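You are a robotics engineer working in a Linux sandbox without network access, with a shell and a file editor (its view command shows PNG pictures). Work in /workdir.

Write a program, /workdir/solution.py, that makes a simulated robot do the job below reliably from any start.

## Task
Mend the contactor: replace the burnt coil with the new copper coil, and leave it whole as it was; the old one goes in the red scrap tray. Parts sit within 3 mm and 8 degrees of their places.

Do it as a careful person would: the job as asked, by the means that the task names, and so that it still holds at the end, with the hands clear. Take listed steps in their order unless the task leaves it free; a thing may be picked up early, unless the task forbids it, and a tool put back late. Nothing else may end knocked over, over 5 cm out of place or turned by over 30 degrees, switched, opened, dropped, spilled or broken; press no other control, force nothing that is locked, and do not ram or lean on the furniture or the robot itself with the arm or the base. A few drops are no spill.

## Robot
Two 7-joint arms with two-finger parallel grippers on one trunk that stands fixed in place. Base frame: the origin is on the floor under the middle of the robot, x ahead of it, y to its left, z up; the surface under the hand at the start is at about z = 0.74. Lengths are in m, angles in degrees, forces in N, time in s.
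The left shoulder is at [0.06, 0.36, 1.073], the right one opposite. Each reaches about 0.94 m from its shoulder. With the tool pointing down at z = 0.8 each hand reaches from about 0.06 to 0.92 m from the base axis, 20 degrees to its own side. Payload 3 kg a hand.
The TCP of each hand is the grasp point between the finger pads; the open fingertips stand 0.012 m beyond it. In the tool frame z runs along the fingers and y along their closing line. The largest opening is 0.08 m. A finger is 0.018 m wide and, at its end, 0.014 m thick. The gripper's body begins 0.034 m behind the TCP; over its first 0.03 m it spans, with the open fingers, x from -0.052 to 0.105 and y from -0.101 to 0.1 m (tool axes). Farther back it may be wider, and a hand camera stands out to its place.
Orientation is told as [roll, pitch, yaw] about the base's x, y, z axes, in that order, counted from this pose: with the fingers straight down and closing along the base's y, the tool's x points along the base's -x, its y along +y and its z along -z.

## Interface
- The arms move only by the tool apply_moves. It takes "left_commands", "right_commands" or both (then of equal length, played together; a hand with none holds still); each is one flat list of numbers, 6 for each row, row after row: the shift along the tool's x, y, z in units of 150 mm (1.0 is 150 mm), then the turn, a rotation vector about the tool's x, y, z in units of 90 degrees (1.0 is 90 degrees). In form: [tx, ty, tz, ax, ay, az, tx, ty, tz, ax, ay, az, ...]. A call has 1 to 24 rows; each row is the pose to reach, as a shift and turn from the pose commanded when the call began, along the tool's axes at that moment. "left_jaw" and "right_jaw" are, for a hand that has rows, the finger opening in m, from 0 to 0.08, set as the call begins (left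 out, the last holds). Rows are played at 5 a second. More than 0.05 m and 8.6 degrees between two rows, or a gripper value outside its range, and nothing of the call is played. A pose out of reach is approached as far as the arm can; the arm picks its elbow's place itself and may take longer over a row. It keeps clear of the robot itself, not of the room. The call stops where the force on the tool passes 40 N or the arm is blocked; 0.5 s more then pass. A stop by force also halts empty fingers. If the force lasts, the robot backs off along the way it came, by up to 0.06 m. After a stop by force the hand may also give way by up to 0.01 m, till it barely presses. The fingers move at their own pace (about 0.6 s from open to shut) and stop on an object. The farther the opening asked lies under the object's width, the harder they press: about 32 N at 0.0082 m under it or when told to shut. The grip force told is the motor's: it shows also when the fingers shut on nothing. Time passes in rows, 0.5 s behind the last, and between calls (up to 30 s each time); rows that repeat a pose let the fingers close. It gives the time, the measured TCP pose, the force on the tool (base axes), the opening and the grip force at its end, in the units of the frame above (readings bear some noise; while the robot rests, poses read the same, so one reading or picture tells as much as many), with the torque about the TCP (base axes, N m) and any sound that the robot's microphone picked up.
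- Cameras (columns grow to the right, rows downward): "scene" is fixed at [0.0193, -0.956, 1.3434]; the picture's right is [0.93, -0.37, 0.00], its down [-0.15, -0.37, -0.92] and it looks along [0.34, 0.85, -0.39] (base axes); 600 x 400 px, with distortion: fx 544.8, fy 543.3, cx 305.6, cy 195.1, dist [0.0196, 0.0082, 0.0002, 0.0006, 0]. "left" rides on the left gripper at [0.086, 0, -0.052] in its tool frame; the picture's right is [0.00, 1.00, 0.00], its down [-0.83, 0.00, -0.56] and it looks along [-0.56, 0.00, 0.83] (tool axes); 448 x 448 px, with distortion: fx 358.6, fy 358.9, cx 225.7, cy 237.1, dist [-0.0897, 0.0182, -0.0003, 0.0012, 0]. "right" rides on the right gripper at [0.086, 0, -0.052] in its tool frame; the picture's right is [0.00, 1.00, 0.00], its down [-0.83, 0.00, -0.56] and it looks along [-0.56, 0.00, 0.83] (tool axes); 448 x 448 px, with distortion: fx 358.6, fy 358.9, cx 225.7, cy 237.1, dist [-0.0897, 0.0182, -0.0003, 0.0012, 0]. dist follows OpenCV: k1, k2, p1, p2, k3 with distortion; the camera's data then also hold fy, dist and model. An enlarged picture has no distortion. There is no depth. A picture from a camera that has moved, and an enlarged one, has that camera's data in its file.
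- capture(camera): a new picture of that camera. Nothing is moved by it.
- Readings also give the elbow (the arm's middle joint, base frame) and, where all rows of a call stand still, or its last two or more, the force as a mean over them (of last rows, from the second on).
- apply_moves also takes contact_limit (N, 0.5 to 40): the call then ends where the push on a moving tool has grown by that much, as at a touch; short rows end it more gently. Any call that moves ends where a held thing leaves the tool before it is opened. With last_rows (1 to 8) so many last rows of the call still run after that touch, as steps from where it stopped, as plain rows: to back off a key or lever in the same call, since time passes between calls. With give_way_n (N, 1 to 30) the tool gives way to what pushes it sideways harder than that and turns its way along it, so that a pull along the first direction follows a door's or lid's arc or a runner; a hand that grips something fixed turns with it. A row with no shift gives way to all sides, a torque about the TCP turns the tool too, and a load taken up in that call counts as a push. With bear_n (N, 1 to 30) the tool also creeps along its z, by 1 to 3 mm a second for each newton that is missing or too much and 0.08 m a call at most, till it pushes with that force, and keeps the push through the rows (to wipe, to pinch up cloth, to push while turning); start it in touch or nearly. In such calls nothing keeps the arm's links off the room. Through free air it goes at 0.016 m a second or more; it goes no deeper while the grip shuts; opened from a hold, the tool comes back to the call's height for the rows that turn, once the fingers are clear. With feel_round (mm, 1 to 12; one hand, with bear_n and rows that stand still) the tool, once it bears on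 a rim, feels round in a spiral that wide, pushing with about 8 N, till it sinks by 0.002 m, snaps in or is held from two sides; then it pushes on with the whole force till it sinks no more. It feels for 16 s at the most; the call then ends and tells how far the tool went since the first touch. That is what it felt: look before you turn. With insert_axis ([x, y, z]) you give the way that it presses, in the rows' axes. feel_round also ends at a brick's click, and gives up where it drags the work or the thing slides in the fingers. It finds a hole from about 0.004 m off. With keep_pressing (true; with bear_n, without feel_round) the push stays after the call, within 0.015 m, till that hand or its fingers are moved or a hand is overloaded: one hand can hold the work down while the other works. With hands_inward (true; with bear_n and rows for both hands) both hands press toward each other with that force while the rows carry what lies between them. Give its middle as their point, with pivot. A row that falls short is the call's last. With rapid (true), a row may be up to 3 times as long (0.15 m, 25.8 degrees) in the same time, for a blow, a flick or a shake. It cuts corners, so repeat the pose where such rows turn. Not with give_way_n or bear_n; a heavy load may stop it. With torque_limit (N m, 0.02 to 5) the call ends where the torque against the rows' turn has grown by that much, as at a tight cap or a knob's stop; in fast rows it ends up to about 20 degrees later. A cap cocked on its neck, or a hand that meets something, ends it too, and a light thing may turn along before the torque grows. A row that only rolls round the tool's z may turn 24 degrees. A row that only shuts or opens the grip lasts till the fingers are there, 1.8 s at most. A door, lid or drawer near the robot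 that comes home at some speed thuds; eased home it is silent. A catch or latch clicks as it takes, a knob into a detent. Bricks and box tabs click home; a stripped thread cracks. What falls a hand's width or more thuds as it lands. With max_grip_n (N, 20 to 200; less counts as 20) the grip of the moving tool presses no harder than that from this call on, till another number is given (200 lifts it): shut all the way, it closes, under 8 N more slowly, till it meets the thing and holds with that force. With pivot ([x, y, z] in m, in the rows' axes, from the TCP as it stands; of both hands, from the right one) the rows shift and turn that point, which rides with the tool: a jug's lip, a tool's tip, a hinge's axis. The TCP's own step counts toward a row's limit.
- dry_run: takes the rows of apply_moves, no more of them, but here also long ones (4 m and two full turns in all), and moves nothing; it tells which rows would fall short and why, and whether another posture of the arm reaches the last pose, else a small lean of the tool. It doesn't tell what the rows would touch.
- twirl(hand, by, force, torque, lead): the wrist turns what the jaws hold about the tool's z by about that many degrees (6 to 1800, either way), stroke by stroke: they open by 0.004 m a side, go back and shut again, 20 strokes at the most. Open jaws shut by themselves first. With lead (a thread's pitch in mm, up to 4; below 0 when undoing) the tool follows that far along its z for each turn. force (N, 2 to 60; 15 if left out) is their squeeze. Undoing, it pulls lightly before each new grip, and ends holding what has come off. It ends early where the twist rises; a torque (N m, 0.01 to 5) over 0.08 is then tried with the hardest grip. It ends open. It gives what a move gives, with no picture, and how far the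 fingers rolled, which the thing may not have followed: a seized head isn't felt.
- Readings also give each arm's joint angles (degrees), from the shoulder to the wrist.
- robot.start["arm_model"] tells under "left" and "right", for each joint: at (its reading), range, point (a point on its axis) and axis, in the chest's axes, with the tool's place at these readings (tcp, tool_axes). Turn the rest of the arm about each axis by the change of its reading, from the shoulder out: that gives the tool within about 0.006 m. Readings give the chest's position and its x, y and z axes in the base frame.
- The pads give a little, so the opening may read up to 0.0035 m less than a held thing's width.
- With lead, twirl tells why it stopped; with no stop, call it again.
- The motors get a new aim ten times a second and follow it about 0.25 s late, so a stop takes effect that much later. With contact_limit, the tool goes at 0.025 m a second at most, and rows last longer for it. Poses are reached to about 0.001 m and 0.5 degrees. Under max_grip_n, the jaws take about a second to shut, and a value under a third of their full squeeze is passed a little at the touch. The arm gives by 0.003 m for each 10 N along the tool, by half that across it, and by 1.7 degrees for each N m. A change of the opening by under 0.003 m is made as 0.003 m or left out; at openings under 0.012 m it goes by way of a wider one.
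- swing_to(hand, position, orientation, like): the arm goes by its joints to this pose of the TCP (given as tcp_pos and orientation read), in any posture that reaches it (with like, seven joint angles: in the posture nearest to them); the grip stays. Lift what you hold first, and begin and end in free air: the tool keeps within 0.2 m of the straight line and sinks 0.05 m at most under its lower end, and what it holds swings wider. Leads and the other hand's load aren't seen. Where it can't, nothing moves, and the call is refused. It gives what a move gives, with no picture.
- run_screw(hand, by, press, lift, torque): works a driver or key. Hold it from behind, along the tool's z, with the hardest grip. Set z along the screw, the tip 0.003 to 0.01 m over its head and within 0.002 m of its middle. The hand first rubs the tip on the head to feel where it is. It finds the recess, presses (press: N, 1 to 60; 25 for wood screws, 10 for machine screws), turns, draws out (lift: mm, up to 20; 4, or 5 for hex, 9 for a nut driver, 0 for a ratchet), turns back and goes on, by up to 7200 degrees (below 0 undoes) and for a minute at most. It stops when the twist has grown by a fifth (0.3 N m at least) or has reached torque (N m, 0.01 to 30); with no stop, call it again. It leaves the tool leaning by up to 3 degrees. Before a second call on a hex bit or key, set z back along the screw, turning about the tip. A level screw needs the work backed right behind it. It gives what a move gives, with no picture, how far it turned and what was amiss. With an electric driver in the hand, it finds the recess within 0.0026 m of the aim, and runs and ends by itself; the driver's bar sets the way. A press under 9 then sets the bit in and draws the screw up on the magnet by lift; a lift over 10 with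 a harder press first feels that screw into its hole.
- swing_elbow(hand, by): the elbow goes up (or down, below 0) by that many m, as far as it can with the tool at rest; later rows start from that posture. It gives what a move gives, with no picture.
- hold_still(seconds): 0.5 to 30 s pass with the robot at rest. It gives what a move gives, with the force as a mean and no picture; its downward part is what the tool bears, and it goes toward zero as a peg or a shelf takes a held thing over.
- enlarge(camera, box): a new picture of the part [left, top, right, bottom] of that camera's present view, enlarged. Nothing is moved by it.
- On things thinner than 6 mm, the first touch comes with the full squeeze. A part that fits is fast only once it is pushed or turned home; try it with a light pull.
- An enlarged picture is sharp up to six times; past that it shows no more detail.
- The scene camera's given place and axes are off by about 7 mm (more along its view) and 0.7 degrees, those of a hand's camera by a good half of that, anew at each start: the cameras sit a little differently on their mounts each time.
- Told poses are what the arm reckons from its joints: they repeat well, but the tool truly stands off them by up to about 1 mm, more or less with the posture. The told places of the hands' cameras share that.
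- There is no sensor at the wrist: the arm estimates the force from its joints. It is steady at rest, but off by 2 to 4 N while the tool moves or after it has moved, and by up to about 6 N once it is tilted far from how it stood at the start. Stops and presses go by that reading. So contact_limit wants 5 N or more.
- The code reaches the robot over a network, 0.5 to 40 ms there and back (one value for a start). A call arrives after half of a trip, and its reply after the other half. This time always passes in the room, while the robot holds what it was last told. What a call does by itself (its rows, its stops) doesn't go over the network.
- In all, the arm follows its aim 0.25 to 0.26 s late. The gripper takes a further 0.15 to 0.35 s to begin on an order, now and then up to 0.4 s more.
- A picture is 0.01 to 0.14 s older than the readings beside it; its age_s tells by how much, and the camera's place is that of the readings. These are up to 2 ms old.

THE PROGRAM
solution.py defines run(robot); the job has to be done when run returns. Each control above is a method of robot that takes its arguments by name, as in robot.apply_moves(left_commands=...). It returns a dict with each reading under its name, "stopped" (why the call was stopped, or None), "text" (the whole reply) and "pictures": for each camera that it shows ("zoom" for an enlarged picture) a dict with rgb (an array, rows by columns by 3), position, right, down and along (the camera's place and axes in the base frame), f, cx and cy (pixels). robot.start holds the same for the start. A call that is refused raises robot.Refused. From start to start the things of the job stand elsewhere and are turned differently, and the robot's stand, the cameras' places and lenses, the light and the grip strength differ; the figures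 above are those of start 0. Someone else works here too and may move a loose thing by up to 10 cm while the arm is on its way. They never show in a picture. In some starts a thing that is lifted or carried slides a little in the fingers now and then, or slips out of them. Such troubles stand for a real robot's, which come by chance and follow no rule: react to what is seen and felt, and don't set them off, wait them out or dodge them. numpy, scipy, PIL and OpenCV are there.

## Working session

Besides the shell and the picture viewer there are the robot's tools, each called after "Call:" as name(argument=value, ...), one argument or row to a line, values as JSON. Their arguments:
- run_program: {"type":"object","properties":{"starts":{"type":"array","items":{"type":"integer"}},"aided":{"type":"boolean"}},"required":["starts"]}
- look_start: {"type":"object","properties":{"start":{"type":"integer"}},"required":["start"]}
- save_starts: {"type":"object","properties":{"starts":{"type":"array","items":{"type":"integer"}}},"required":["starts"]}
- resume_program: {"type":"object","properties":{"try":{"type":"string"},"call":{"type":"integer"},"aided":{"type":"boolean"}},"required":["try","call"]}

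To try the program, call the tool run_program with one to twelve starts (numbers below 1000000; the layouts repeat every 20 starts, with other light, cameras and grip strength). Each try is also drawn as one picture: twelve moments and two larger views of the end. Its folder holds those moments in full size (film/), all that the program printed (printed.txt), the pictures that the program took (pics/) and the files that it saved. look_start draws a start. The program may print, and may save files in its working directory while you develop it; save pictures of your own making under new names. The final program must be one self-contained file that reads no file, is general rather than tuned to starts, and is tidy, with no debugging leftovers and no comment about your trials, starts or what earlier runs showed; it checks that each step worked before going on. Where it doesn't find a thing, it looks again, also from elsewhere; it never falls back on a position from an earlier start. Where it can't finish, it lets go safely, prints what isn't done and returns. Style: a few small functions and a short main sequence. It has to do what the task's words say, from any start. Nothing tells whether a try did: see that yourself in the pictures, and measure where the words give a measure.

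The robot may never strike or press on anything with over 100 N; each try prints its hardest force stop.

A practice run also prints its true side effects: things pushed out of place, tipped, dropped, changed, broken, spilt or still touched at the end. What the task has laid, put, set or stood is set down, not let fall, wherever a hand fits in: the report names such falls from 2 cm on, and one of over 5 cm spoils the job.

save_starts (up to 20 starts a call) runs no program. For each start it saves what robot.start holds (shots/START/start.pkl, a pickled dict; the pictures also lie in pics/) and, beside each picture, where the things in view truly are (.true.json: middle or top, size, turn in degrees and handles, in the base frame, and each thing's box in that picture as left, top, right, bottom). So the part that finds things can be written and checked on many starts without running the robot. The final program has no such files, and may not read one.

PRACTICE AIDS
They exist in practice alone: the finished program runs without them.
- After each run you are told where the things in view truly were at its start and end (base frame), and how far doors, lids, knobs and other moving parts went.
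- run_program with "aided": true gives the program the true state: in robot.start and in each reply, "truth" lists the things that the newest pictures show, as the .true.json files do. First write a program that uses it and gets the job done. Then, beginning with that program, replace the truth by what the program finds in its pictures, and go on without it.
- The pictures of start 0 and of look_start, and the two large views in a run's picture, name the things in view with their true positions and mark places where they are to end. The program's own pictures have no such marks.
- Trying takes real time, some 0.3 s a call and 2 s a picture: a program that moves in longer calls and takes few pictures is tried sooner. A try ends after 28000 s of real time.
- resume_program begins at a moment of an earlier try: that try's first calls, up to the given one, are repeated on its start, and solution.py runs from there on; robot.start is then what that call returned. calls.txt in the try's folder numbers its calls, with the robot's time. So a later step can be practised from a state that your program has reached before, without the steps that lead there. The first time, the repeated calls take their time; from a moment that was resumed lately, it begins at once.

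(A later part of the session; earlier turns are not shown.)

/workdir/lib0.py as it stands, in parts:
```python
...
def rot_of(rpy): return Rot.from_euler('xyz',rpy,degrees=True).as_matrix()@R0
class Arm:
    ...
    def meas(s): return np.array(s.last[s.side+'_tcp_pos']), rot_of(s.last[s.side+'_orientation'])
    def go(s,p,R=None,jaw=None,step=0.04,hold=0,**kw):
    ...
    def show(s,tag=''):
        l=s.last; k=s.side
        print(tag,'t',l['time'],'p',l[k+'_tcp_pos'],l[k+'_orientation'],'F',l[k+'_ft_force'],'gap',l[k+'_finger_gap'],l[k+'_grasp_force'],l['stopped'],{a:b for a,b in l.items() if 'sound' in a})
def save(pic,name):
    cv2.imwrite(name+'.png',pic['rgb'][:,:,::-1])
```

View /workdir/runs/002_start1/pics/001_zoom.png

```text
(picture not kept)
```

```bash
cd /workdir; cat > mont.py <<'E'
import sys
from PIL import Image, ImageDraw
# usage: mont.py out cols [rot] [size] files...
out=sys.argv[1]; cols=int(sys.argv[2]); rot=int(sys.argv[3]); size=int(sys.argv[4]); fs=sys.argv[5:]
ims=[]
for f in fs:
    im=Image.open(f).convert('RGB').rotate(rot,expand=True)
    if size: im=im.resize((size,int(size*im.height/im.width)),Image.LANCZOS)
    ImageDraw.Draw(im).text((3,3),'/'.join(f.split('/')[-3:]).replace('pics/',''),fill=(255,255,0))
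    ims.append(im)
w=max(i.width for i in ims); h=max(i.height for i in ims)
W=Image.new('RGB',(w*cols,h*((len(ims)+cols-1)//cols)))
for k,i in enumerate(ims): W.paste(i,((k%cols)*w,(k//cols)*h))
W.save(out)
E
P=runs/002_start1/pics; python3 mont.py pics/m.png 3 180 0 $P/011_zoom.png $P/010_zoom.png $P/009_zoom.png $P/008_zoom.png $P/007_zoom.png $P/006_zoom.png $P/005_zoom.png $P/013_left.png $P/014_zoom.png
```

```text
(no output)
```

View /workdir/pics/m.png

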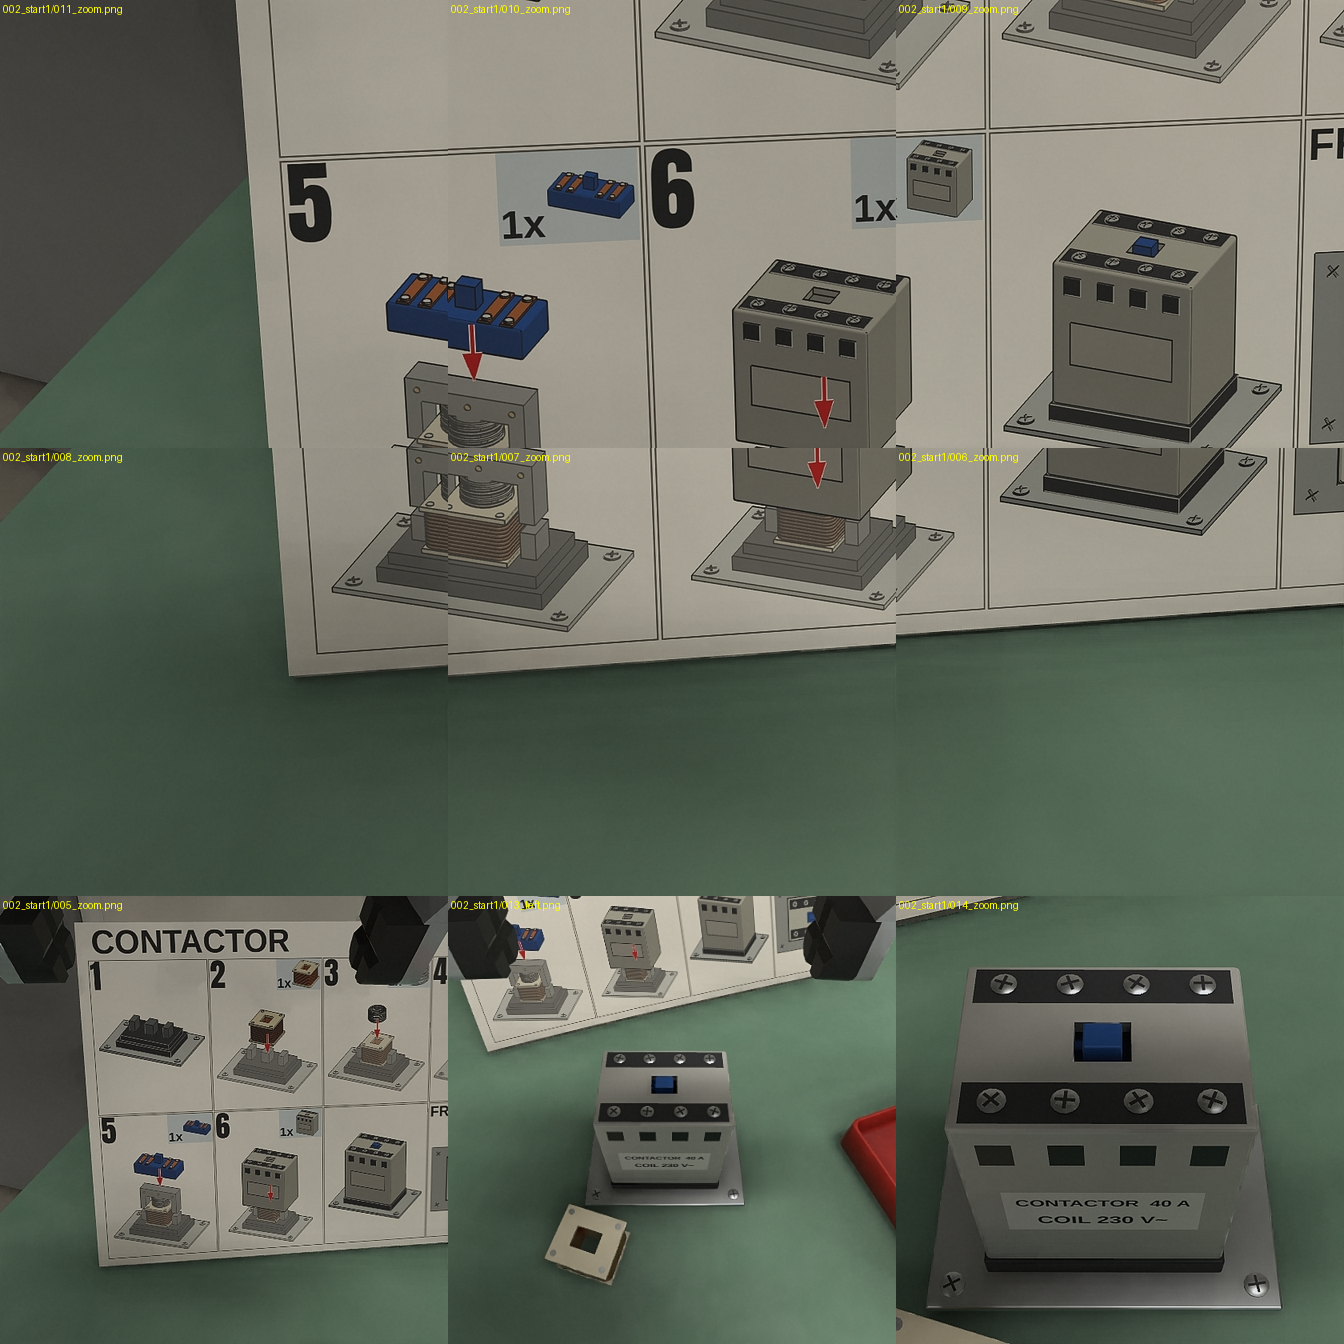

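```bash
cd /workdir; cat lib0.py > solution.py; cat >> solution.py <<'E'
def proj(pic,P):
    d=np.array(P)-pic['position']; z=d@pic['along']
    return pic['cx']+pic['f']*(d@pic['right'])/z, pic['cy']+pic['f']*(d@pic['down'])/z
def zoom(robot,side,P,half):
    pic=robot.capture(camera=side)['pictures'][side]
    u,v=proj(pic,P); u=int(np.clip(u,half,448-half)); v=int(np.clip(v,half,448-half))
    r=robot.enlarge(camera=side,box=[u-half,v-half,u+half,v+half])
    for t in r['truth']: print('   ',t)
def run(robot):
    L=Arm(robot,'left'); Rr=Arm(robot,'right')
    Rr.go([0.45,-0.35,1.05])
    L.go([0.56,0.13,1.08],rot_of([0,-28,15])); L.show()
    for b in ([290,170,410,290],[170,160,290,280],[50,160,170,280]):
        robot.enlarge(camera='left',box=b)
    L.go([0.58,0.0,1.08],rot_of([0,-28,15])); L.show()
    robot.enlarge(camera='left',box=[0,0,448,448])
    robot.enlarge(camera='left',box=[130,150,270,290])
    C=np.array([0.49,0.08,0])
    R=rot_of([0,0,-90])
    L.go([0.49,0.08,0.95],R); L.show(); print(L.last['text'])
    L.go([0.49,0.08,0.86],R); L.show(); robot.capture(camera='left')
    L.go([0.49,0.08,0.815],R,contact_limit=10); L.show(); robot.capture(camera='left')
    L.go(L.p,R,jaw=0.0,hold=5,max_grip_n=40); L.show(); robot.capture(camera='left')
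    for z in (0.817,0.82,0.825,0.83,0.84,0.86,0.92):
        L.go([0.49,0.08,z],R,step=0.01); L.show(); print(L.last['text'].split('chest')[0][-200:])
    robot.capture(camera='left')
    r=robot.enlarge(camera='scene',box=[270,150,370,290])
    for t in r['truth']: print('   ',t)
    L.go([0.49,0.26,0.92],R); L.show()
    L.go([0.49,0.26,0.82],R); L.show()
    L.go([0.49,0.26,0.798],R,contact_limit=6); L.show()
    L.go(L.p,R,jaw=0.08,hold=4); L.show()
    L.go([0.49,0.26,0.92],R); L.show()
    L.go([0.49,0.08,0.88],R); L.show()
    zoom(robot,'left',[0.49,0.08,0.79],110)
    L.go([0.49,0.08,0.88],rot_of([0,0,0])); L.show()
    zoom(robot,'left',[0.49,0.08,0.79],110)
    L.go([0.44,0.08,0.84],rot_of([0,-30,0])); L.show()
    zoom(robot,'left',[0.49,0.08,0.79],130)
E
```

```text
(no output)
```

Call:
run_program(
  starts=[1],
  aided=true,
)

```text
start 1: the program ran to its end; ended at 36 s after 38 calls; force stops 0; side effects: none; picture: runs/003_start1/film.png
truly, at the start (base frame, m): copper coil middle [0.419, 0.128, 0.754], turned -17.0 degrees; blue contact carrier middle [0.49, 0.08, 0.821], turned -90.0 degrees; contactor hood middle [0.49, 0.08, 0.792], turned -90.0 degrees; red scrap tray top [0.461, -0.132, 0.744], turned -71.0 degrees; leaflet middle [0.758, 0.085, 0.873], turned -71.0 degrees; red scrap tray middle [0.461, -0.132, 0.755], turned -71.0 degrees
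truly, at the end (base frame, m): copper coil middle [0.419, 0.128, 0.754], turned -17.0 degrees; return spring middle [0.49, 0.08, 0.794], turned -90.0 degrees; moving core middle [0.49, 0.08, 0.796], turned -90.0 degrees; blue contact carrier middle [0.49, 0.08, 0.821], turned -90.0 degrees; contactor hood middle [0.489, 0.26, 0.78], turned -90.0 degrees; burnt coil middle [0.49, 0.08, 0.773], turned -90.0 degrees; red scrap tray top [0.461, -0.132, 0.744], turned -71.0 degrees; red scrap tray middle [0.461, -0.132, 0.755], turned -71.0 degrees; leaflet middle [0.758, 0.085, 0.873], turned -71.0 degrees
oot_top_z': [0.74, 0.768]}
    {'name': 'return spring', 'centre': [0.49, 0.08, 0.794], 'size': [0.026, 0.026, 0.014], 'yaw': -90.0, 'tilt': 0, 'foot_top_z': [0.787, 0.801]}
    {'name': 'moving core', 'centre': [0.49, 0.08, 0.796], 'size': [0.056, 0.016, 0.034], 'yaw': -90.0, 'tilt': 0, 'foot_top_z': [0.779, 0.813]}
    {'name': 'blue contact carrier', 'centre': [0.49, 0.08, 0.821], 'size': [0.064, 0.03, 0.028], 'yaw': -90.0, 'tilt': 0, 'foot_top_z': [0.807, 0.835]}
    {'name': 'contactor hood', 'centre': [0.489, 0.26, 0.78], 'size': [0.076, 0.054, 0.08], 'yaw': -90.0, 'tilt': 0, 'foot_top_z': [0.74, 0.82]}
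    {'name': 'burnt coil', 'centre': [0.49, 0.08, 0.773], 'size': [0.036, 0.04, 0.028], 'yaw': -90.0, 'tilt': 0, 'foot_top_z': [0.759, 0.787]}
    {'name': 'red scrap tray', 'top': [0.461, -0.132, 0.744], 'size': [0.1, 0.12], 'yaw': -71.0}
    {'name': 'red scrap tray', 'centre': [0.461, -0.132, 0.755], 'size': [0.11, 0.13, 0.03], 'yaw': -71.0, 'tilt': 0, 'foot_top_z': [0.74, 0.77]}
    {'name': 'leaflet', 'centre': [0.758, 0.085, 0.873], 'size': [0.42, 0.193, 0.265], 'yaw': -71.0, 'tilt': 0, 'foot_top_z': [0.74, 1.005]}
 t 35.9 p [0.4412, 0.081, 0.8397] [-0.3, -30.1, 0.2] F [2.3, 0.0, 1.6] gap 0.0797 0.0 None {}
    {'name': 'copper coil', 'centre': [0.419, 0.128, 0.754], 'size': [0.036, 0.04, 0.028], 'yaw': -17.0, 'tilt': 0, 'foot_top_z': [0.74, 0.768]}
    {'name': 'return spring', 'centre': [0.49, 0.08, 0.794], 'size': [0.026, 0.026, 0.014], 'yaw': -90.0, 'tilt': 0, 'foot_top_z': [0.787, 0.801]}
    {'name': 'moving core', 'centre': [0.49, 0.08, 0.796], 'size': [0.056, 0.016, 0.034], 'yaw': -90.0, 'tilt': 0, 'foot_top_z': [0.779, 0.813]}
    {'name': 'blue contact carrier', 'centre': [0.49, 0.08, 0.821], 'size': [0.064, 0.03, 0.028], 'yaw': -90.0, 'tilt': 0, 'foot_top_z': [0.807, 0.835]}
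    {'name': 'contactor hood', 'centre': [0.489, 0.26, 0.78], 'size': [0.076, 0.054, 0.08], 'yaw': -90.0, 'tilt': 0, 'foot_top_z': [0.74, 0.82]}
    {'name': 'burnt coil', 'centre': [0.49, 0.08, 0.773], 'size': [0.036, 0.04, 0.028], 'yaw': -90.0, 'tilt': 0, 'foot_top_z': [0.759, 0.787]}
    {'name': 'red scrap tray', 'top': [0.461, -0.132, 0.744], 'size': [0.1, 0.12], 'yaw': -71.0}
    {'name': 'red scrap tray', 'centre': [0.461, -0.132, 0.755], 'size': [0.11, 0.13, 0.03], 'yaw': -71.0, 'tilt': 0, 'foot_top_z': [0.74, 0.77]}
    {'name': 'leaflet', 'centre': [0.758, 0.085, 0.873], 'size': [0.42, 0.193, 0.265], 'yaw': -71.0, 'tilt': 0, 'foot_top_z': [0.74, 1.005]}
```

```bash
cd /workdir; P=runs/003_start1/pics; grep '^ t' runs/003_start1/printed.txt; ls $P/*.png; python3 mont.py pics/m.png 3 180 0 $(ls $P/*.png | grep -v 000_)
```

```text
 t 3.5 p [0.5589, 0.1294, 1.0795] [0.0, -28.2, 15.0] F [-0.1, -1.0, 0.0] gap 0.0799 0.1 None {}
 t 5.6 p [0.5797, 0.0006, 1.08] [-0.1, -28.1, 15.0] F [0.8, 0.4, 0.1] gap 0.0799 0.0 None {}
 t 9.1 p [0.4895, 0.0808, 0.9499] [-0.1, -0.1, -90.0] F [1.4, -0.6, 0.6] gap 0.0799 0.1 None {}
 t 10.2 p [0.4898, 0.0807, 0.86] [-0.1, 0.0, -90.1] F [0.7, 0.2, 0.3] gap 0.0799 0.0 None {}
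 t 13.2 p [0.4897, 0.08, 0.8156] [-0.1, -0.1, -90.1] F [2.1, -0.3, 0.0] gap 0.0799 0.0 None {}
 t 15.5 p [0.4897, 0.08, 0.8151] [-0.1, -0.1, -90.1] F [1.3, 0.1, 0.3] gap 0.0537 34.7 None {}
 t 16.2 p [0.4899, 0.0801, 0.8167] [0.0, -0.1, -90.1] F [2.7, -0.1, -1.6] gap 0.0537 34.7 None {}
 t 16.9 p [0.4898, 0.0803, 0.8192] [-0.1, -0.1, -90.1] F [1.7, 0.3, -1.5] gap 0.0537 34.6 None {}
 t 17.6 p [0.4898, 0.0804, 0.8245] [0.0, -0.1, -90.1] F [1.9, 0.3, -0.7] gap 0.0537 34.8 None {}
 t 18.4 p [0.4898, 0.0807, 0.8295] [0.0, -0.1, -90.1] F [1.8, 0.1, -0.2] gap 0.0537 35.6 None {}
 t 19.3 p [0.4898, 0.0805, 0.84] [-0.1, -0.1, -90.0] F [2.2, 0.0, -0.5] gap 0.0537 34.7 None {}
 t 20.4 p [0.4901, 0.0806, 0.8597] [-0.1, -0.1, -90.1] F [0.2, -0.2, -0.8] gap 0.0537 34.6 None {}
 t 22.3 p [0.4901, 0.0801, 0.9201] [-0.1, -0.1, -90.0] F [1.6, -0.5, -0.6] gap 0.0537 35.4 None {}
 t 23.8 p [0.4897, 0.2599, 0.9199] [0.0, -0.1, -90.1] F [1.0, -0.6, -0.2] gap 0.0537 35.3 None {}
 t 24.9 p [0.4896, 0.2603, 0.8196] [0.0, -0.1, -90.0] F [1.2, -0.2, -0.9] gap 0.0537 35.2 None {}
 t 26.5 p [0.4897, 0.2597, 0.8031] [-0.1, -0.1, -90.1] F [0.4, -0.1, 1.1] gap 0.0537 34.6 stopped in row 1 (left hand): the force on the tool changed by as much as was asked; the commanded pose now lies on the row's line, as far along as the tool got {}
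 t 28.0 p [0.4897, 0.2597, 0.803] [-0.1, -0.1, -90.1] F [1.1, -0.4, -0.2] gap 0.0797 0.1 None {}
 t 29.1 p [0.4901, 0.2606, 0.9195] [0.0, -0.1, -90.0] F [2.4, 0.1, 0.7] gap 0.0797 0.1 None {}
 t 30.6 p [0.4907, 0.0796, 0.8794] [0.1, 0.4, -89.9] F [1.9, -0.3, 0.4] gap 0.0797 0.0 None {}
 t 33.5 p [0.4904, 0.08, 0.8795] [0.3, -0.1, 0.1] F [0.9, 0.7, 0.4] gap 0.0797 0.1 None {}
 t 35.9 p [0.4412, 0.081, 0.8397] [-0.3, -30.1, 0.2] F [2.3, 0.0, 1.6] gap 0.0797 0.0 None {}
runs/003_start1/pics/000_left.png
runs/003_start1/pics/000_right.png
runs/003_start1/pics/000_scene.png
runs/003_start1/pics/003_zoom.png
runs/003_start1/pics/004_zoom.png
runs/003_start1/pics/005_zoom.png
runs/003_start1/pics/008_zoom.png
runs/003_start1/pics/009_zoom.png
runs/003_start1/pics/012_left.png
runs/003_start1/pics/015_left.png
runs/003_start1/pics/017_left.png
runs/003_start1/pics/026_left.png
runs/003_start1/pics/027_zoom.png
runs/003_start1/pics/036_left.png
runs/003_start1/pics/037_zoom.png
runs/003_start1/pics/039_left.png
runs/003_start1/pics/040_zoom.png
runs/003_start1/pics/043_left.png
runs/003_start1/pics/044_zoom.png
```

View /workdir/pics/m.png

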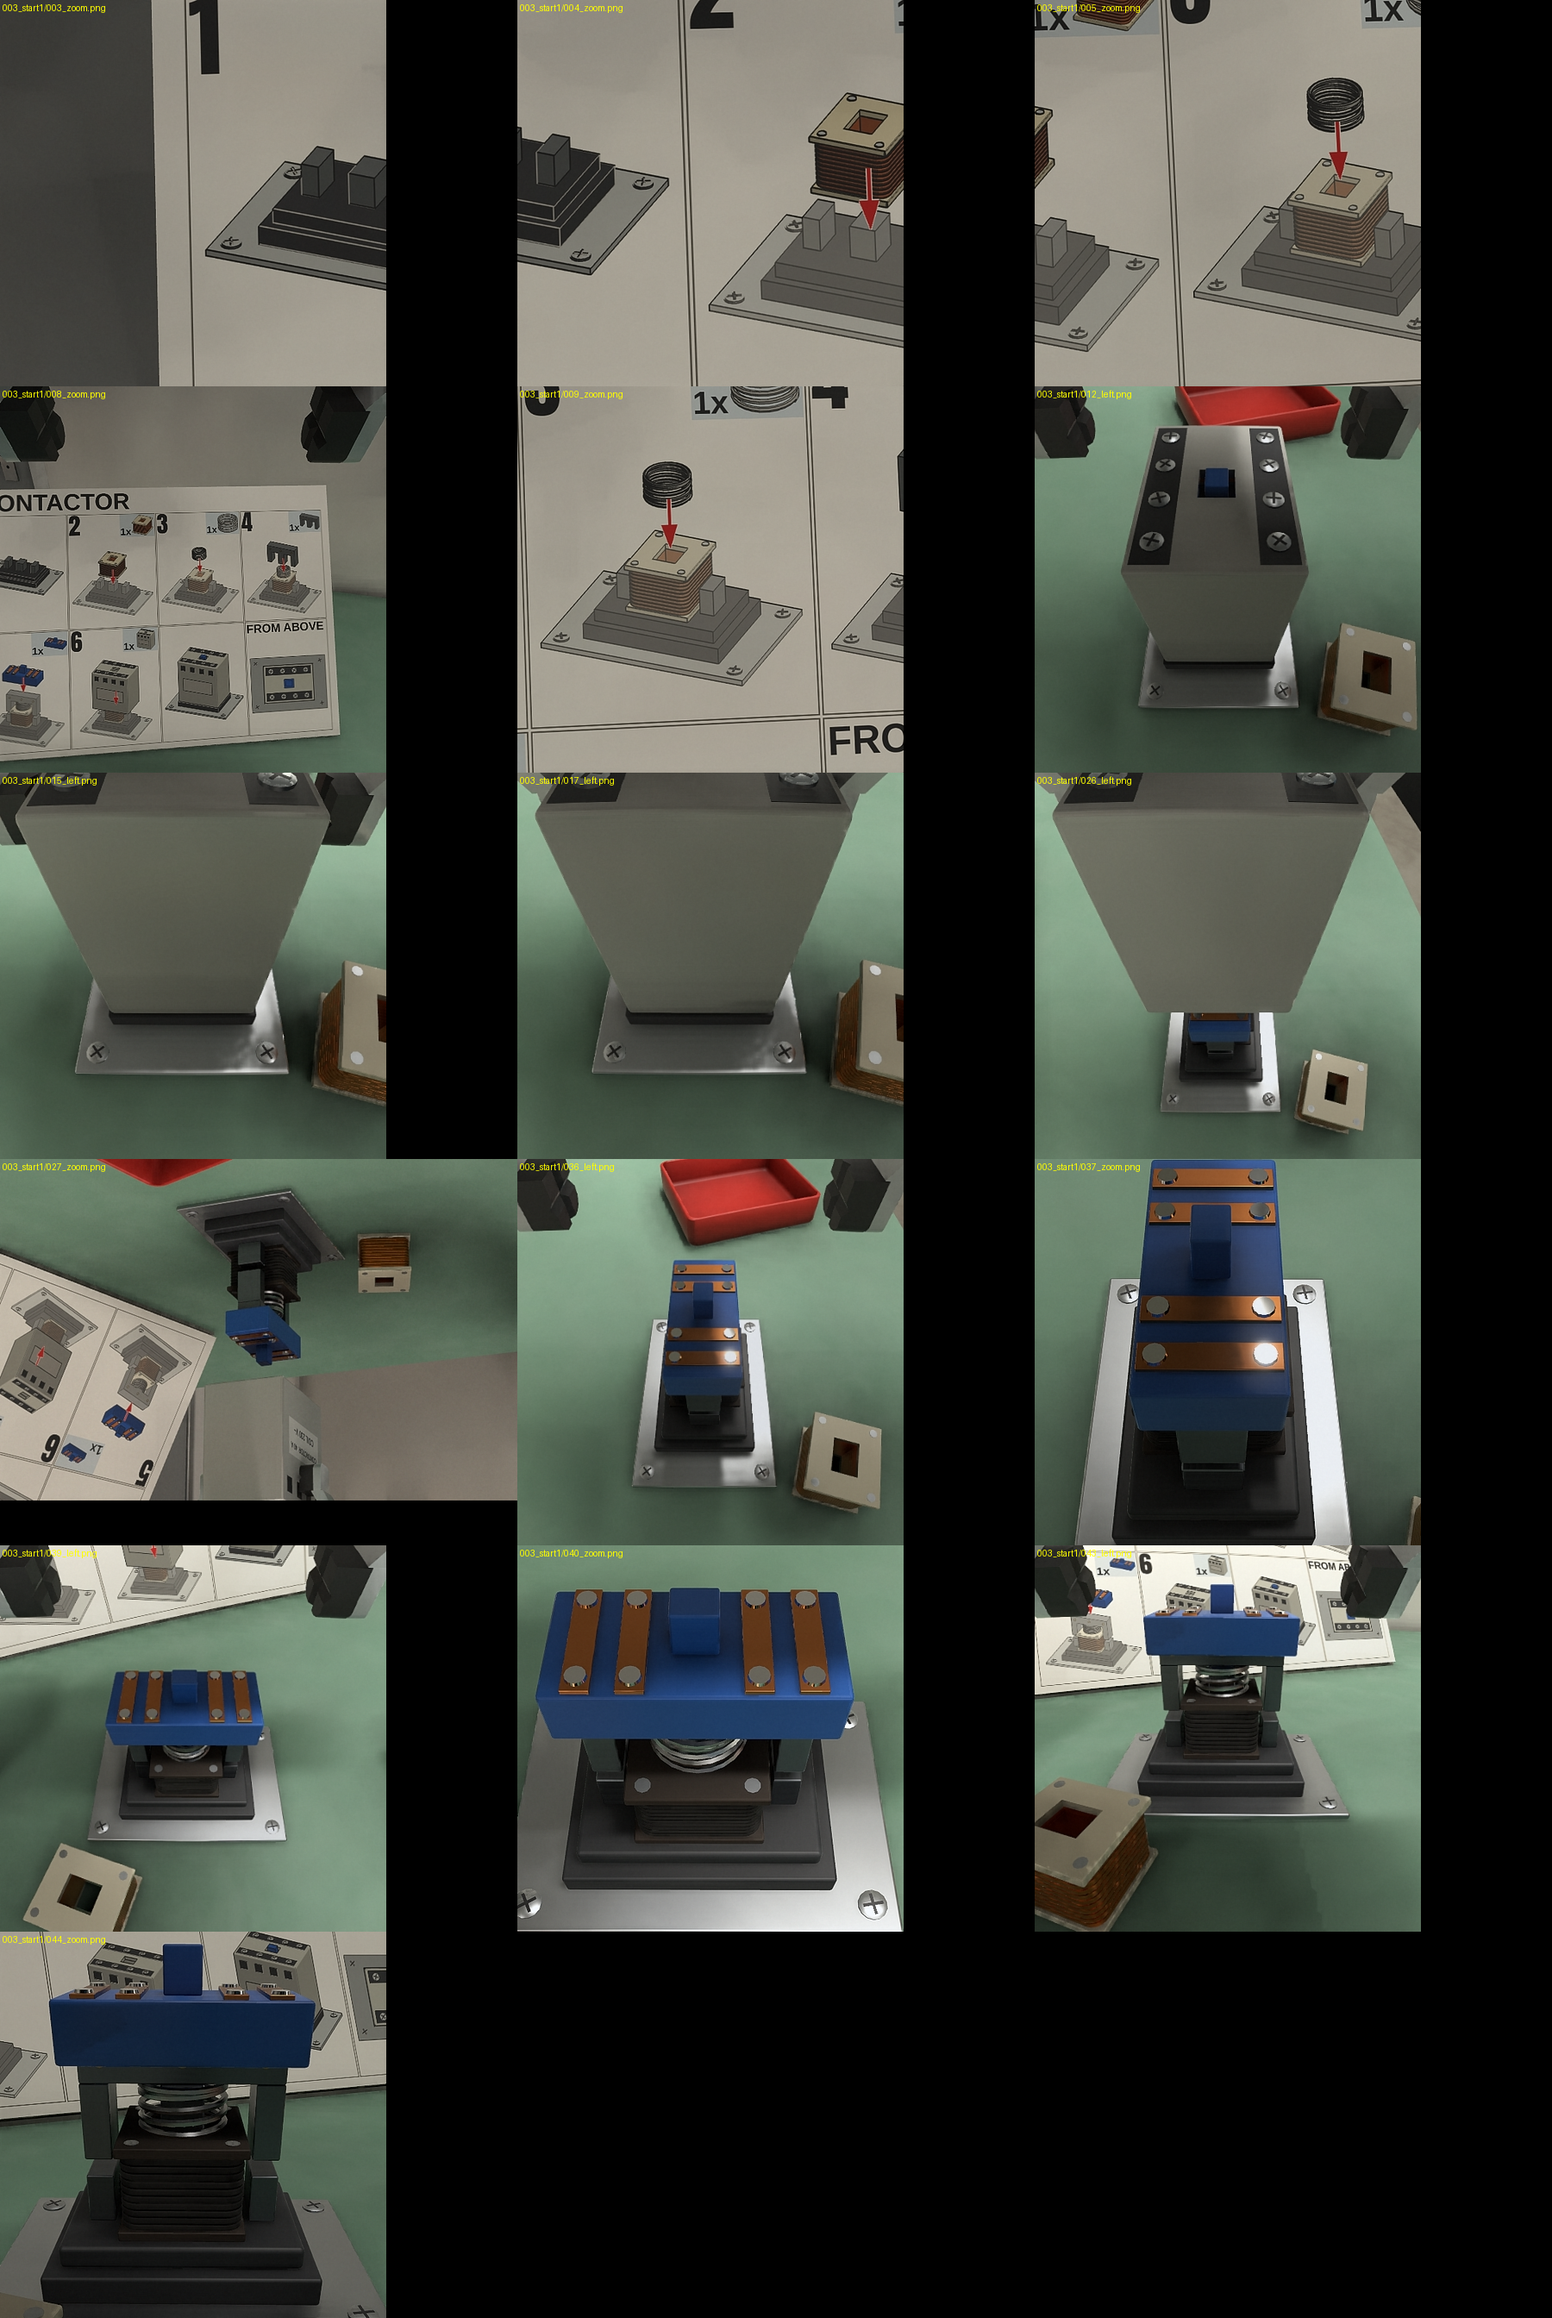

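```bash
cd /workdir; cat lib0.py > solution.py; cat >> solution.py <<'E'
def proj(pic,P):
    d=np.array(P)-pic['position']; z=d@pic['along']
    return pic['cx']+pic['f']*(d@pic['right'])/z, pic['cy']+pic['f']*(d@pic['down'])/z
N=[0]
def shot(robot,L,name,P,half):
    p,R=L.meas()
    pic=dict(position=p+R@[0.086,0,-0.052],right=R@[0,1,0],down=R@[-.827,0,-.562],along=R@[-.562,0,.827],f=358.6,cx=225,cy=237)
    u,v=proj(pic,P); u=int(np.clip(u,half,448-half)); v=int(np.clip(v,half,448-half))
    r=robot.enlarge(camera='left',box=[u-half,v-half,u+half,v+half])
    pickle.dump((r,L.last),open(f'{N[0]:02d}_{name}.pkl','wb')); N[0]+=1
    return {t['name']:t for t in r['truth']}
def views(robot,L,name,P,half=90,yaws=(0,-90)):
    for y in yaws:
        L.go([P[0],P[1],P[2]+0.075],rot_of([0,0,y]),jaw=0.08,hold=2); T=shot(robot,L,name,P,half)
    return T
def run(robot):
    L=Arm(robot,'left'); Rr=Arm(robot,'right')
    Rr.go([0.45,-0.4,1.05])
    C=np.array([0.49,0.08])
    R=rot_of([0,0,-90])
    parts=[('contactor hood',0.815,0.752,0.054,(0.42,0.36)),('blue contact carrier',0.821,0.807,0.03,(0.56,0.22)),('moving core',0.8145,0.779,0.016,(0.49,0.22)),('return spring',0.801,0.787,0.026,(0.42,0.22)),('burnt coil',0.778,0.759,0.04,(0.461,-0.132))]
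    L.go([*C,0.95],R)
    views(robot,L,'hood_on',[*C,0.80],140,(90,45,0,-45,-90))
    for name,zg,zf,w,park in parts:
        L.go([*C,zg+0.04],R,jaw=min(0.08,w+0.025))
        L.go([*C,zg],R,contact_limit=10); L.show(name+' at')
        L.go(L.p,R,jaw=0.0,hold=5,max_grip_n=40 if w>0.03 or w<0.02 else 20); L.show('grip')
        L.go([*C,zg+0.03],R,step=0.01); L.show('lift')
        L.go([*C,0.92],R); L.show('lift')
        L.go([*park,0.92],R)
        T=shot(robot,L,'held',L.p,224); print(T.get(name))
        z=zg-zf+0.74+(0.004 if 'coil' in name else 0)
        L.go([*park,z+0.01],R)
        L.go([*park,z-0.003],R,contact_limit=5,step=0.003); L.show('down')
        L.go(L.p,R,jaw=min(0.08,w+0.02),hold=4); L.show('open')
        L.go([*park,0.90],R)
        T=views(robot,L,'parked',[*park,0.76 if w<0.05 else 0.81],90 if w<0.05 else 160); print(T.get(name))
        L.go([*park,0.92],R); L.go([*C,0.92],R)
        T=views(robot,L,'stack',[*C,zf],130)
    L.go([0.45,0.08,0.83],rot_of([0,-25,0])); shot(robot,L,'bare',[*C,0.76],120)
    L.go([*C,0.9],R)
    T=views(robot,L,'coil',[0.419,0.128,0.76],80,(0,-17,-107))
    Rc=rot_of([0,0,-17]); c=[0.419,0.128]
    L.go([*c,0.83],Rc,jaw=0.06)
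    L.go([*c,0.759],Rc,contact_limit=10); L.show('coil at')
    L.go(L.p,Rc,jaw=0.0,hold=5,max_grip_n=40); L.show('grip')
    L.go([*c,0.83],Rc); L.go([*C,0.83],R); T=shot(robot,L,'held',L.p,224); print(T.get('copper coil'))
    L.go([*C,0.80],R); L.go([*C,0.775],R,contact_limit=5,step=0.003); L.show('coil in')
    L.go(L.p,R,jaw=0.06,hold=4); L.go([*C,0.9],R)
    T=views(robot,L,'stack',[*C,0.78],130); print(T.get('copper coil'))
    for name,zg,zf,w,park in parts[3::-1]:
        z=zg-zf+0.74
        L.go([*C,0.92],R);L.go([*park,0.92],R,jaw=min(0.08,w+0.025))
        L.go([*park,z+0.04],R)
        L.go([*park,z],R,contact_limit=10); L.show(name+' at')
        L.go(L.p,R,jaw=0.0,hold=5,max_grip_n=40 if w>0.03 or w<0.02 else 20); L.show('grip')
        L.go([*park,0.92],R); L.go([*C,0.92],R,hold=2)
        T=shot(robot,L,'held',L.p,224); print(T.get(name))
        if w<0.05: L.go([*C,zg+0.03],R)
        L.go([*C,zg-0.003],R,contact_limit=5,step=0.004); L.show('down')
        L.go(L.p,R,jaw=min(0.08,w+0.02),hold=4); L.show('open')
        L.go([*C,0.92],R)
        T=views(robot,L,'stack',[*C,zf+0.02],130,(-90,)); print(T.get(name))
    L.go([*C,1.0],R)
E
```

```text
(no output)
```

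Call:
run_program(
  starts=[1],
  aided=true,
)

```text
start 1: the program ran to its end; ended at 295 s after 197 calls; force stops 1, the hardest at 40 N; side effects: none; picture: runs/004_start1/film.png
truly, at the start (base frame, m): copper coil middle [0.419, 0.128, 0.754], turned -17.0 degrees; blue contact carrier middle [0.49, 0.08, 0.821], turned -90.0 degrees; contactor hood middle [0.49, 0.08, 0.792], turned -90.0 degrees; red scrap tray top [0.461, -0.132, 0.744], turned -71.0 degrees; leaflet middle [0.758, 0.085, 0.873], turned -71.0 degrees; red scrap tray middle [0.461, -0.132, 0.755], turned -71.0 degrees
truly, at the end (base frame, m): blue contact carrier middle [0.49, 0.081, 0.821], turned -90.0 degrees; contactor hood middle [0.49, 0.08, 0.793], turned -90.0 degrees; burnt coil middle [0.462, -0.132, 0.758], turned -90.0 degrees; red scrap tray top [0.461, -0.132, 0.744], turned -71.0 degrees; leaflet middle [0.773, 0.087, 0.873], turned -73.0 degrees; red scrap tray middle [0.461, -0.132, 0.755], turned -71.0 degrees; black contact wafer middle [0.595, -0.655, 0.747], turned -93.0 degrees
.2, 1.3] gap 0.0157 35.3 stopped in row 9 (left hand): the force on the tool changed by as much as was asked; the commanded pose now lies on the row's line, as far along as the tool got {}
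open t 253.0 p [0.4909, 0.0802, 0.814] [-0.3, 0.2, -89.7] F [1.0, 0.3, 0.3] gap 0.0356 0.1 None {}
{'name': 'moving core', 'centre': [0.49, 0.08, 0.796], 'size': [0.056, 0.016, 0.034], 'yaw': -90.0, 'tilt': 0, 'foot_top_z': [0.779, 0.813]}
blue contact carrier at t 261.5 p [0.5594, 0.2196, 0.7539] [0.1, 0.3, -90.0] F [0.6, -0.6, 1.4] gap 0.0548 0.1 None {}
grip t 264.6 p [0.5596, 0.2198, 0.7538] [-0.1, 0.1, -90.0] F [1.2, -0.2, -0.2] gap 0.0297 20.9 None {}
{'name': 'blue contact carrier', 'centre': [0.49, 0.08, 0.92], 'size': [0.064, 0.03, 0.028], 'yaw': -90.0, 'tilt': 0, 'foot_top_z': [0.906, 0.934]}
STOP stopped in row 9 (left hand): the force on the tool changed by as much as was asked; the commanded pose now lies on the row's line, as far along as the tool got
down t 271.3 p [0.4904, 0.0795, 0.8205] [0.0, 0.1, -90.0] F [2.1, -0.8, 1.1] gap 0.0297 21.1 stopped in row 9 (left hand): the force on the tool changed by as much as was asked; the commanded pose now lies on the row's line, as far along as the tool got {}
open t 272.8 p [0.4904, 0.0795, 0.8206] [0.0, 0.1, -90.0] F [2.1, -1.0, 0.4] gap 0.0497 0.0 None {}
{'name': 'blue contact carrier', 'centre': [0.49, 0.079, 0.821], 'size': [0.064, 0.03, 0.028], 'yaw': -90.0, 'tilt': 0, 'foot_top_z': [0.807, 0.835]}
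contactor hood at t 281.1 p [0.4193, 0.3605, 0.8027] [-0.3, 0.1, -90.0] F [1.5, 0.1, 0.1] gap 0.0797 0.0 None {}
grip t 283.2 p [0.4193, 0.3605, 0.8028] [-0.3, 0.1, -90.0] F [1.8, -0.1, 0.2] gap 0.0537 34.6 None {}
{'name': 'contactor hood', 'centre': [0.489, 0.085, 0.897], 'size': [0.076, 0.054, 0.08], 'yaw': -90.0, 'tilt': 0, 'foot_top_z': [0.857, 0.937]}
STOP stopped in row 12 (left hand): the force on the tool changed by as much as was asked; the commanded pose now lies on the row's line, as far along as the tool got
down t 290.3 p [0.49, 0.0794, 0.8831] [-0.2, -0.4, -90.0] F [1.1, -0.5, 0.0] gap 0.0537 34.7 stopped in row 12 (left hand): the force on the tool changed by as much as was asked; the commanded pose now lies on the row's line, as far along as the tool got {}
open t 291.8 p [0.4894, 0.081, 0.8831] [0.0, 0.1, -90.0] F [0.7, -0.2, -0.2] gap 0.0737 0.2 None {}
{'name': 'contactor hood', 'centre': [0.49, 0.08, 0.793], 'size': [0.076, 0.054, 0.08], 'yaw': -90.0, 'tilt': 0, 'foot_top_z': [0.753, 0.833]}
```

```bash
cd /workdir; cut -c1-200 runs/004_start1/printed.txt | grep -v '^STOP stopped in row . (left hand): the force on the tool changed' | sed 's/stopped in row.*changed.*/touch/' ; ls runs/004_start1
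```

```text
contactor hood at t 22.6 p [0.4899, 0.0801, 0.8153] [0.3, 0.1, -89.8] F [1.2, 0.2, 1.4] gap 0.0799 0.1 None {}
grip t 24.9 p [0.4898, 0.0802, 0.8149] [0.0, 0.2, -89.8] F [1.1, 0.4, 0.6] gap 0.0537 35.0 None {}
lift t 26.2 p [0.4893, 0.0798, 0.8452] [0.1, 0.2, -89.8] F [1.7, 0.0, -1.4] gap 0.0537 35.0 None {}
lift t 27.1 p [0.4897, 0.0801, 0.9198] [0.0, 0.2, -89.8] F [1.1, -0.3, -0.8] gap 0.0537 35.3 None {}
{'name': 'contactor hood', 'centre': [0.419, 0.36, 0.897], 'size': [0.076, 0.054, 0.08], 'yaw': -90.0, 'tilt': 0, 'foot_top_z': [0.857, 0.937]}
down t 32.0 p [0.4202, 0.3605, 0.8028] [0.0, 0.2, -89.8] F [1.6, -0.4, -0.2] gap 0.0537 35.4 touch
open t 33.5 p [0.4201, 0.3601, 0.8028] [-0.2, -0.3, -90.3] F [1.4, -0.4, 0.1] gap 0.0737 0.1 None {}
{'name': 'contactor hood', 'centre': [0.42, 0.36, 0.78], 'size': [0.076, 0.054, 0.08], 'yaw': -90.0, 'tilt': 0, 'foot_top_z': [0.74, 0.82]}
blue contact carrier at t 54.0 p [0.4889, 0.0795, 0.822] [-0.1, -0.2, -90.1] F [0.5, 0.4, 0.3] gap 0.0548 0.0 None {}
grip t 56.9 p [0.489, 0.0795, 0.822] [-0.1, -0.2, -90.1] F [0.9, 0.5, 0.3] gap 0.0297 21.2 None {}
lift t 58.2 p [0.4884, 0.0793, 0.8516] [-0.2, -0.2, -90.0] F [1.2, -0.2, -1.0] gap 0.0297 20.4 None {}
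lift t 59.1 p [0.4885, 0.0798, 0.9201] [-0.2, -0.1, -90.0] F [1.5, -0.6, -0.7] gap 0.0297 20.8 None {}
{'name': 'blue contact carrier', 'centre': [0.559, 0.22, 0.92], 'size': [0.064, 0.03, 0.028], 'yaw': -90.0, 'tilt': 1, 'foot_top_z': [0.905, 0.934]}
STOP stopped in row 4 (left hand): the force on the tool passed its limit at 40 N (the readings are from after the stop); the commanded pose is now the measured one
STOP touch
down t 64.5 p [0.56, 0.2197, 0.7581] [0.2, 0.0, -90.1] F [1.0, 0.3, 0.0] gap 0.0297 20.8 touch
open t 66.0 p [0.5602, 0.2197, 0.7581] [-0.2, 0.1, -90.1] F [1.2, 0.6, 0.6] gap 0.0497 0.1 None {}
{'name': 'blue contact carrier', 'centre': [0.559, 0.219, 0.754], 'size': [0.064, 0.03, 0.028], 'yaw': -88.0, 'tilt': 0, 'foot_top_z': [0.74, 0.768]}
moving core at t 86.3 p [0.4904, 0.0796, 0.815] [-0.1, 0.1, -89.8] F [2.0, -0.1, 0.1] gap 0.0405 0.1 None {}
grip t 88.7 p [0.4903, 0.0796, 0.8153] [-0.2, 0.1, -89.8] F [1.7, -0.4, 0.5] gap 0.0157 35.3 None {}
lift t 90.0 p [0.4905, 0.0799, 0.8446] [-0.2, 0.2, -89.8] F [2.4, -1.8, -2.1] gap 0.0157 35.3 None {}
lift t 90.9 p [0.4909, 0.0795, 0.9205] [-0.1, 0.1, -89.8] F [2.0, -0.1, -0.6] gap 0.0157 34.9 None {}
{'name': 'moving core', 'centre': [0.491, 0.22, 0.902], 'size': [0.056, 0.016, 0.034], 'yaw': -90.0, 'tilt': 1, 'foot_top_z': [0.885, 0.919]}
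down t 95.2 p [0.4903, 0.2199, 0.7763] [-0.1, 0.1, -89.8] F [0.6, 0.2, 0.3] gap 0.0157 34.7 touch
open t 96.7 p [0.4903, 0.2199, 0.7763] [-0.1, 0.1, -89.8] F [0.3, 0.2, 0.7] gap 0.0356 0.1 None {}
{'name': 'moving core', 'centre': [0.49, 0.22, 0.757], 'size': [0.056, 0.016, 0.034], 'yaw': -90.0, 'tilt': 0, 'foot_top_z': [0.74, 0.774]}
return spring at t 117.2 p [0.4898, 0.0802, 0.8009] [0.1, 0.1, -90.0] F [0.5, -0.6, 0.7] gap 0.0508 0.2 None {}
grip t 120.3 p [0.4898, 0.0801, 0.801] [0.1, 0.1, -90.0] F [0.5, -0.6, 0.6] gap 0.0257 17.7 None {}
lift t 121.6 p [0.4899, 0.0802, 0.831] [0.1, 0.1, -89.9] F [2.0, -0.1, -0.4] gap 0.0257 16.8 None {}
lift t 122.7 p [0.4905, 0.0796, 0.9204] [-0.1, 0.1, -90.1] F [1.7, -0.9, -0.3] gap 0.0257 17.2 None {}
{'name': 'return spring', 'centre': [0.42, 0.22, 0.913], 'size': [0.026, 0.026, 0.014], 'yaw': -90.0, 'tilt': 0, 'foot_top_z': [0.906, 0.92]}
down t 126.7 p [0.4194, 0.2201, 0.759] [-0.1, 0.1, -90.1] F [1.8, 0.2, 0.5] gap 0.0257 17.2 touch
open t 128.2 p [0.4203, 0.2197, 0.759] [-0.1, 0.1, -90.1] F [1.7, 0.2, 0.5] gap 0.0456 0.1 None {}
{'name': 'return spring', 'centre': [0.42, 0.22, 0.747], 'size': [0.026, 0.026, 0.014], 'yaw': -90.0, 'tilt': 0, 'foot_top_z': [0.74, 0.754]}
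burnt coil at t 149.1 p [0.4907, 0.0804, 0.7789] [-0.2, 0.1, -90.0] F [1.2, -1.5, -0.1] gap 0.0648 0.0 None {}
grip t 151.3 p [0.4907, 0.0805, 0.7788] [-0.2, 0.1, -90.0] F [1.3, -1.6, -0.2] gap 0.0397 35.2 None {}
lift t 152.7 p [0.4903, 0.08, 0.8084] [-0.2, 0.1, -90.0] F [1.0, 0.3, -0.5] gap 0.0397 35.3 None {}
lift t 153.8 p [0.4911, 0.0806, 0.9202] [-0.2, 0.1, -89.9] F [1.1, 0.0, -1.4] gap 0.0397 35.3 None {}
{'name': 'burnt coil', 'centre': [0.462, -0.132, 0.916], 'size': [0.036, 0.04, 0.028], 'yaw': -90.0, 'tilt': 0, 'foot_top_z': [0.902, 0.93]}
down t 159.5 p [0.4621, -0.132, 0.7638] [-0.1, -0.2, -90.0] F [1.1, -0.5, 0.7] gap 0.0397 34.8 touch
open t 161.7 p [0.4621, -0.132, 0.7638] [-0.1, -0.2, -90.0] F [1.5, -0.4, 0.6] gap 0.0597 0.1 None {}
{'name': 'burnt coil', 'centre': [0.462, -0.132, 0.758], 'size': [0.036, 0.04, 0.028], 'yaw': -90.0, 'tilt': 0, 'foot_top_z': [0.744, 0.772]}
coil at t 199.3 p [0.4187, 0.1276, 0.7586] [0.0, -0.2, -17.0] F [1.7, -0.4, 1.5] gap 0.0597 0.0 None {}
grip t 201.6 p [0.4187, 0.1276, 0.7587] [0.0, -0.3, -17.0] F [1.4, -0.4, 1.2] gap 0.0397 34.3 None {}
{'name': 'copper coil', 'centre': [0.489, 0.079, 0.825], 'size': [0.036, 0.04, 0.028], 'yaw': -90.0, 'tilt': 0, 'foot_top_z': [0.811, 0.84]}
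coil in t 207.3 p [0.4897, 0.0801, 0.7905] [-0.1, 0.1, -89.8] F [1.3, 0.7, -0.5] gap 0.0397 34.8 touch
{'name': 'copper coil', 'centre': [0.49, 0.079, 0.773], 'size': [0.036, 0.04, 0.028], 'yaw': -90.0, 'tilt': 0, 'foot_top_z': [0.759, 0.787]}
return spring at t 222.5 p [0.4204, 0.2199, 0.755] [0.1, 0.2, -90.1] F [1.6, -1.0, 2.5] gap 0.0508 0.1 None {}
grip t 225.6 p [0.4203, 0.22, 0.7545] [0.0, -0.1, -90.0] F [1.7, 0.7, 1.2] gap 0.0254 20.9 None {}
{'name': 'return spring', 'centre': [0.489, 0.08, 0.913], 'size': [0.026, 0.026, 0.014], 'yaw': -90.0, 'tilt': 0, 'foot_top_z': [0.906, 0.92]}
down t 233.2 p [0.489, 0.0795, 0.8016] [0.2, -0.1, -90.1] F [0.3, -0.5, 0.4] gap 0.0254 20.9 touch
open t 234.7 p [0.489, 0.0795, 0.8016] [0.2, -0.1, -90.1] F [0.2, -0.6, 0.0] gap 0.0456 0.0 None {}
{'name': 'return spring', 'centre': [0.486, 0.079, 0.794], 'size': [0.026, 0.026, 0.014], 'yaw': -90.0, 'tilt': 0, 'foot_top_z': [0.787, 0.801]}
moving core at t 242.7 p [0.4912, 0.2205, 0.7749] [0.0, 0.1, -90.2] F [1.4, -0.3, 0.5] gap 0.0405 0.0 None {}
grip t 244.8 p [0.4911, 0.2206, 0.775] [0.0, 0.1, -90.2] F [1.3, 0.3, 0.3] gap 0.0157 35.3 None {}
{'name': 'moving core', 'centre': [0.49, 0.08, 0.902], 'size': [0.056, 0.016, 0.034], 'yaw': -90.0, 'tilt': 1, 'foot_top_z': [0.884, 0.919]}
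down t 251.5 p [0.4908, 0.0802, 0.814] [0.2, 0.0, -90.2] F [0.6, 0.2, 1.3] gap 0.0157 35.3 touch
open t 253.0 p [0.4909, 0.0802, 0.814] [-0.3, 0.2, -89.7] F [1.0, 0.3, 0.3] gap 0.0356 0.1 None {}
{'name': 'moving core', 'centre': [0.49, 0.08, 0.796], 'size': [0.056, 0.016, 0.034], 'yaw': -90.0, 'tilt': 0, 'foot_top_z': [0.779, 0.813]}
blue contact carrier at t 261.5 p [0.5594, 0.2196, 0.7539] [0.1, 0.3, -90.0] F [0.6, -0.6, 1.4] gap 0.0548 0.1 None {}
grip t 264.6 p [0.5596, 0.2198, 0.7538] [-0.1, 0.1, -90.0] F [1.2, -0.2, -0.2] gap 0.0297 20.9 None {}
{'name': 'blue contact carrier', 'centre': [0.49, 0.08, 0.92], 'size': [0.064, 0.03, 0.028], 'yaw': -90.0, 'tilt': 0, 'foot_top_z': [0.906, 0.934]}
down t 271.3 p [0.4904, 0.0795, 0.8205] [0.0, 0.1, -90.0] F [2.1, -0.8, 1.1] gap 0.0297 21.1 touch
open t 272.8 p [0.4904, 0.0795, 0.8206] [0.0, 0.1, -90.0] F [2.1, -1.0, 0.4] gap 0.0497 0.0 None {}
{'name': 'blue contact carrier', 'centre': [0.49, 0.079, 0.821], 'size': [0.064, 0.03, 0.028], 'yaw': -90.0, 'tilt': 0, 'foot_top_z': [0.807, 0.835]}
contactor hood at t 281.1 p [0.4193, 0.3605, 0.8027] [-0.3, 0.1, -90.0] F [1.5, 0.1, 0.1] gap 0.0797 0.0 None {}
grip t 283.2 p [0.4193, 0.3605, 0.8028] [-0.3, 0.1, -90.0] F [1.8, -0.1, 0.2] gap 0.0537 34.6 None {}
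{'name': 'contactor hood', 'centre': [0.489, 0.085, 0.897], 'size': [0.076, 0.054, 0.08], 'yaw': -90.0, 'tilt': 0, 'foot_top_z': [0.857, 0.937]}
STOP touch
down t 290.3 p [0.49, 0.0794, 0.8831] [-0.2, -0.4, -90.0] F [1.1, -0.5, 0.0] gap 0.0537 34.7 touch
open t 291.8 p [0.4894, 0.081, 0.8831] [0.0, 0.1, -90.0] F [0.7, -0.2, -0.2] gap 0.0737 0.2 None {}
{'name': 'contactor hood', 'centre': [0.49, 0.08, 0.793], 'size': [0.076, 0.054, 0.08], 'yaw': -90.0, 'tilt': 0, 'foot_top_z': [0.753, 0.833]}
00_hood_on.pkl
01_hood_on.pkl
02_hood_on.pkl
03_hood_on.pkl
04_hood_on.pkl
05_held.pkl
06_parked.pkl
07_parked.pkl
08_stack.pkl
09_stack.pkl
10_held.pkl
11_parked.pkl
12_parked.pkl
13_stack.pkl
14_stack.pkl
15_held.pkl
16_parked.pkl
17_parked.pkl
18_stack.pkl
19_stack.pkl
20_held.pkl
21_parked.pkl
22_parked.pkl
23_stack.pkl
24_stack.pkl
25_held.pkl
26_parked.pkl
27_parked.pkl
28_stack.pkl
29_stack.pkl
30_bare.pkl
31_coil.pkl
32_coil.pkl
33_coil.pkl
34_held.pkl
35_stack.pkl
36_stack.pkl
37_held.pkl
38_stack.pkl
39_held.pkl
40_stack.pkl
41_held.pkl
42_stack.pkl
43_held.pkl
44_stack.pkl
calls.txt
film
film.png
pics
printed.txt
solution.py
```

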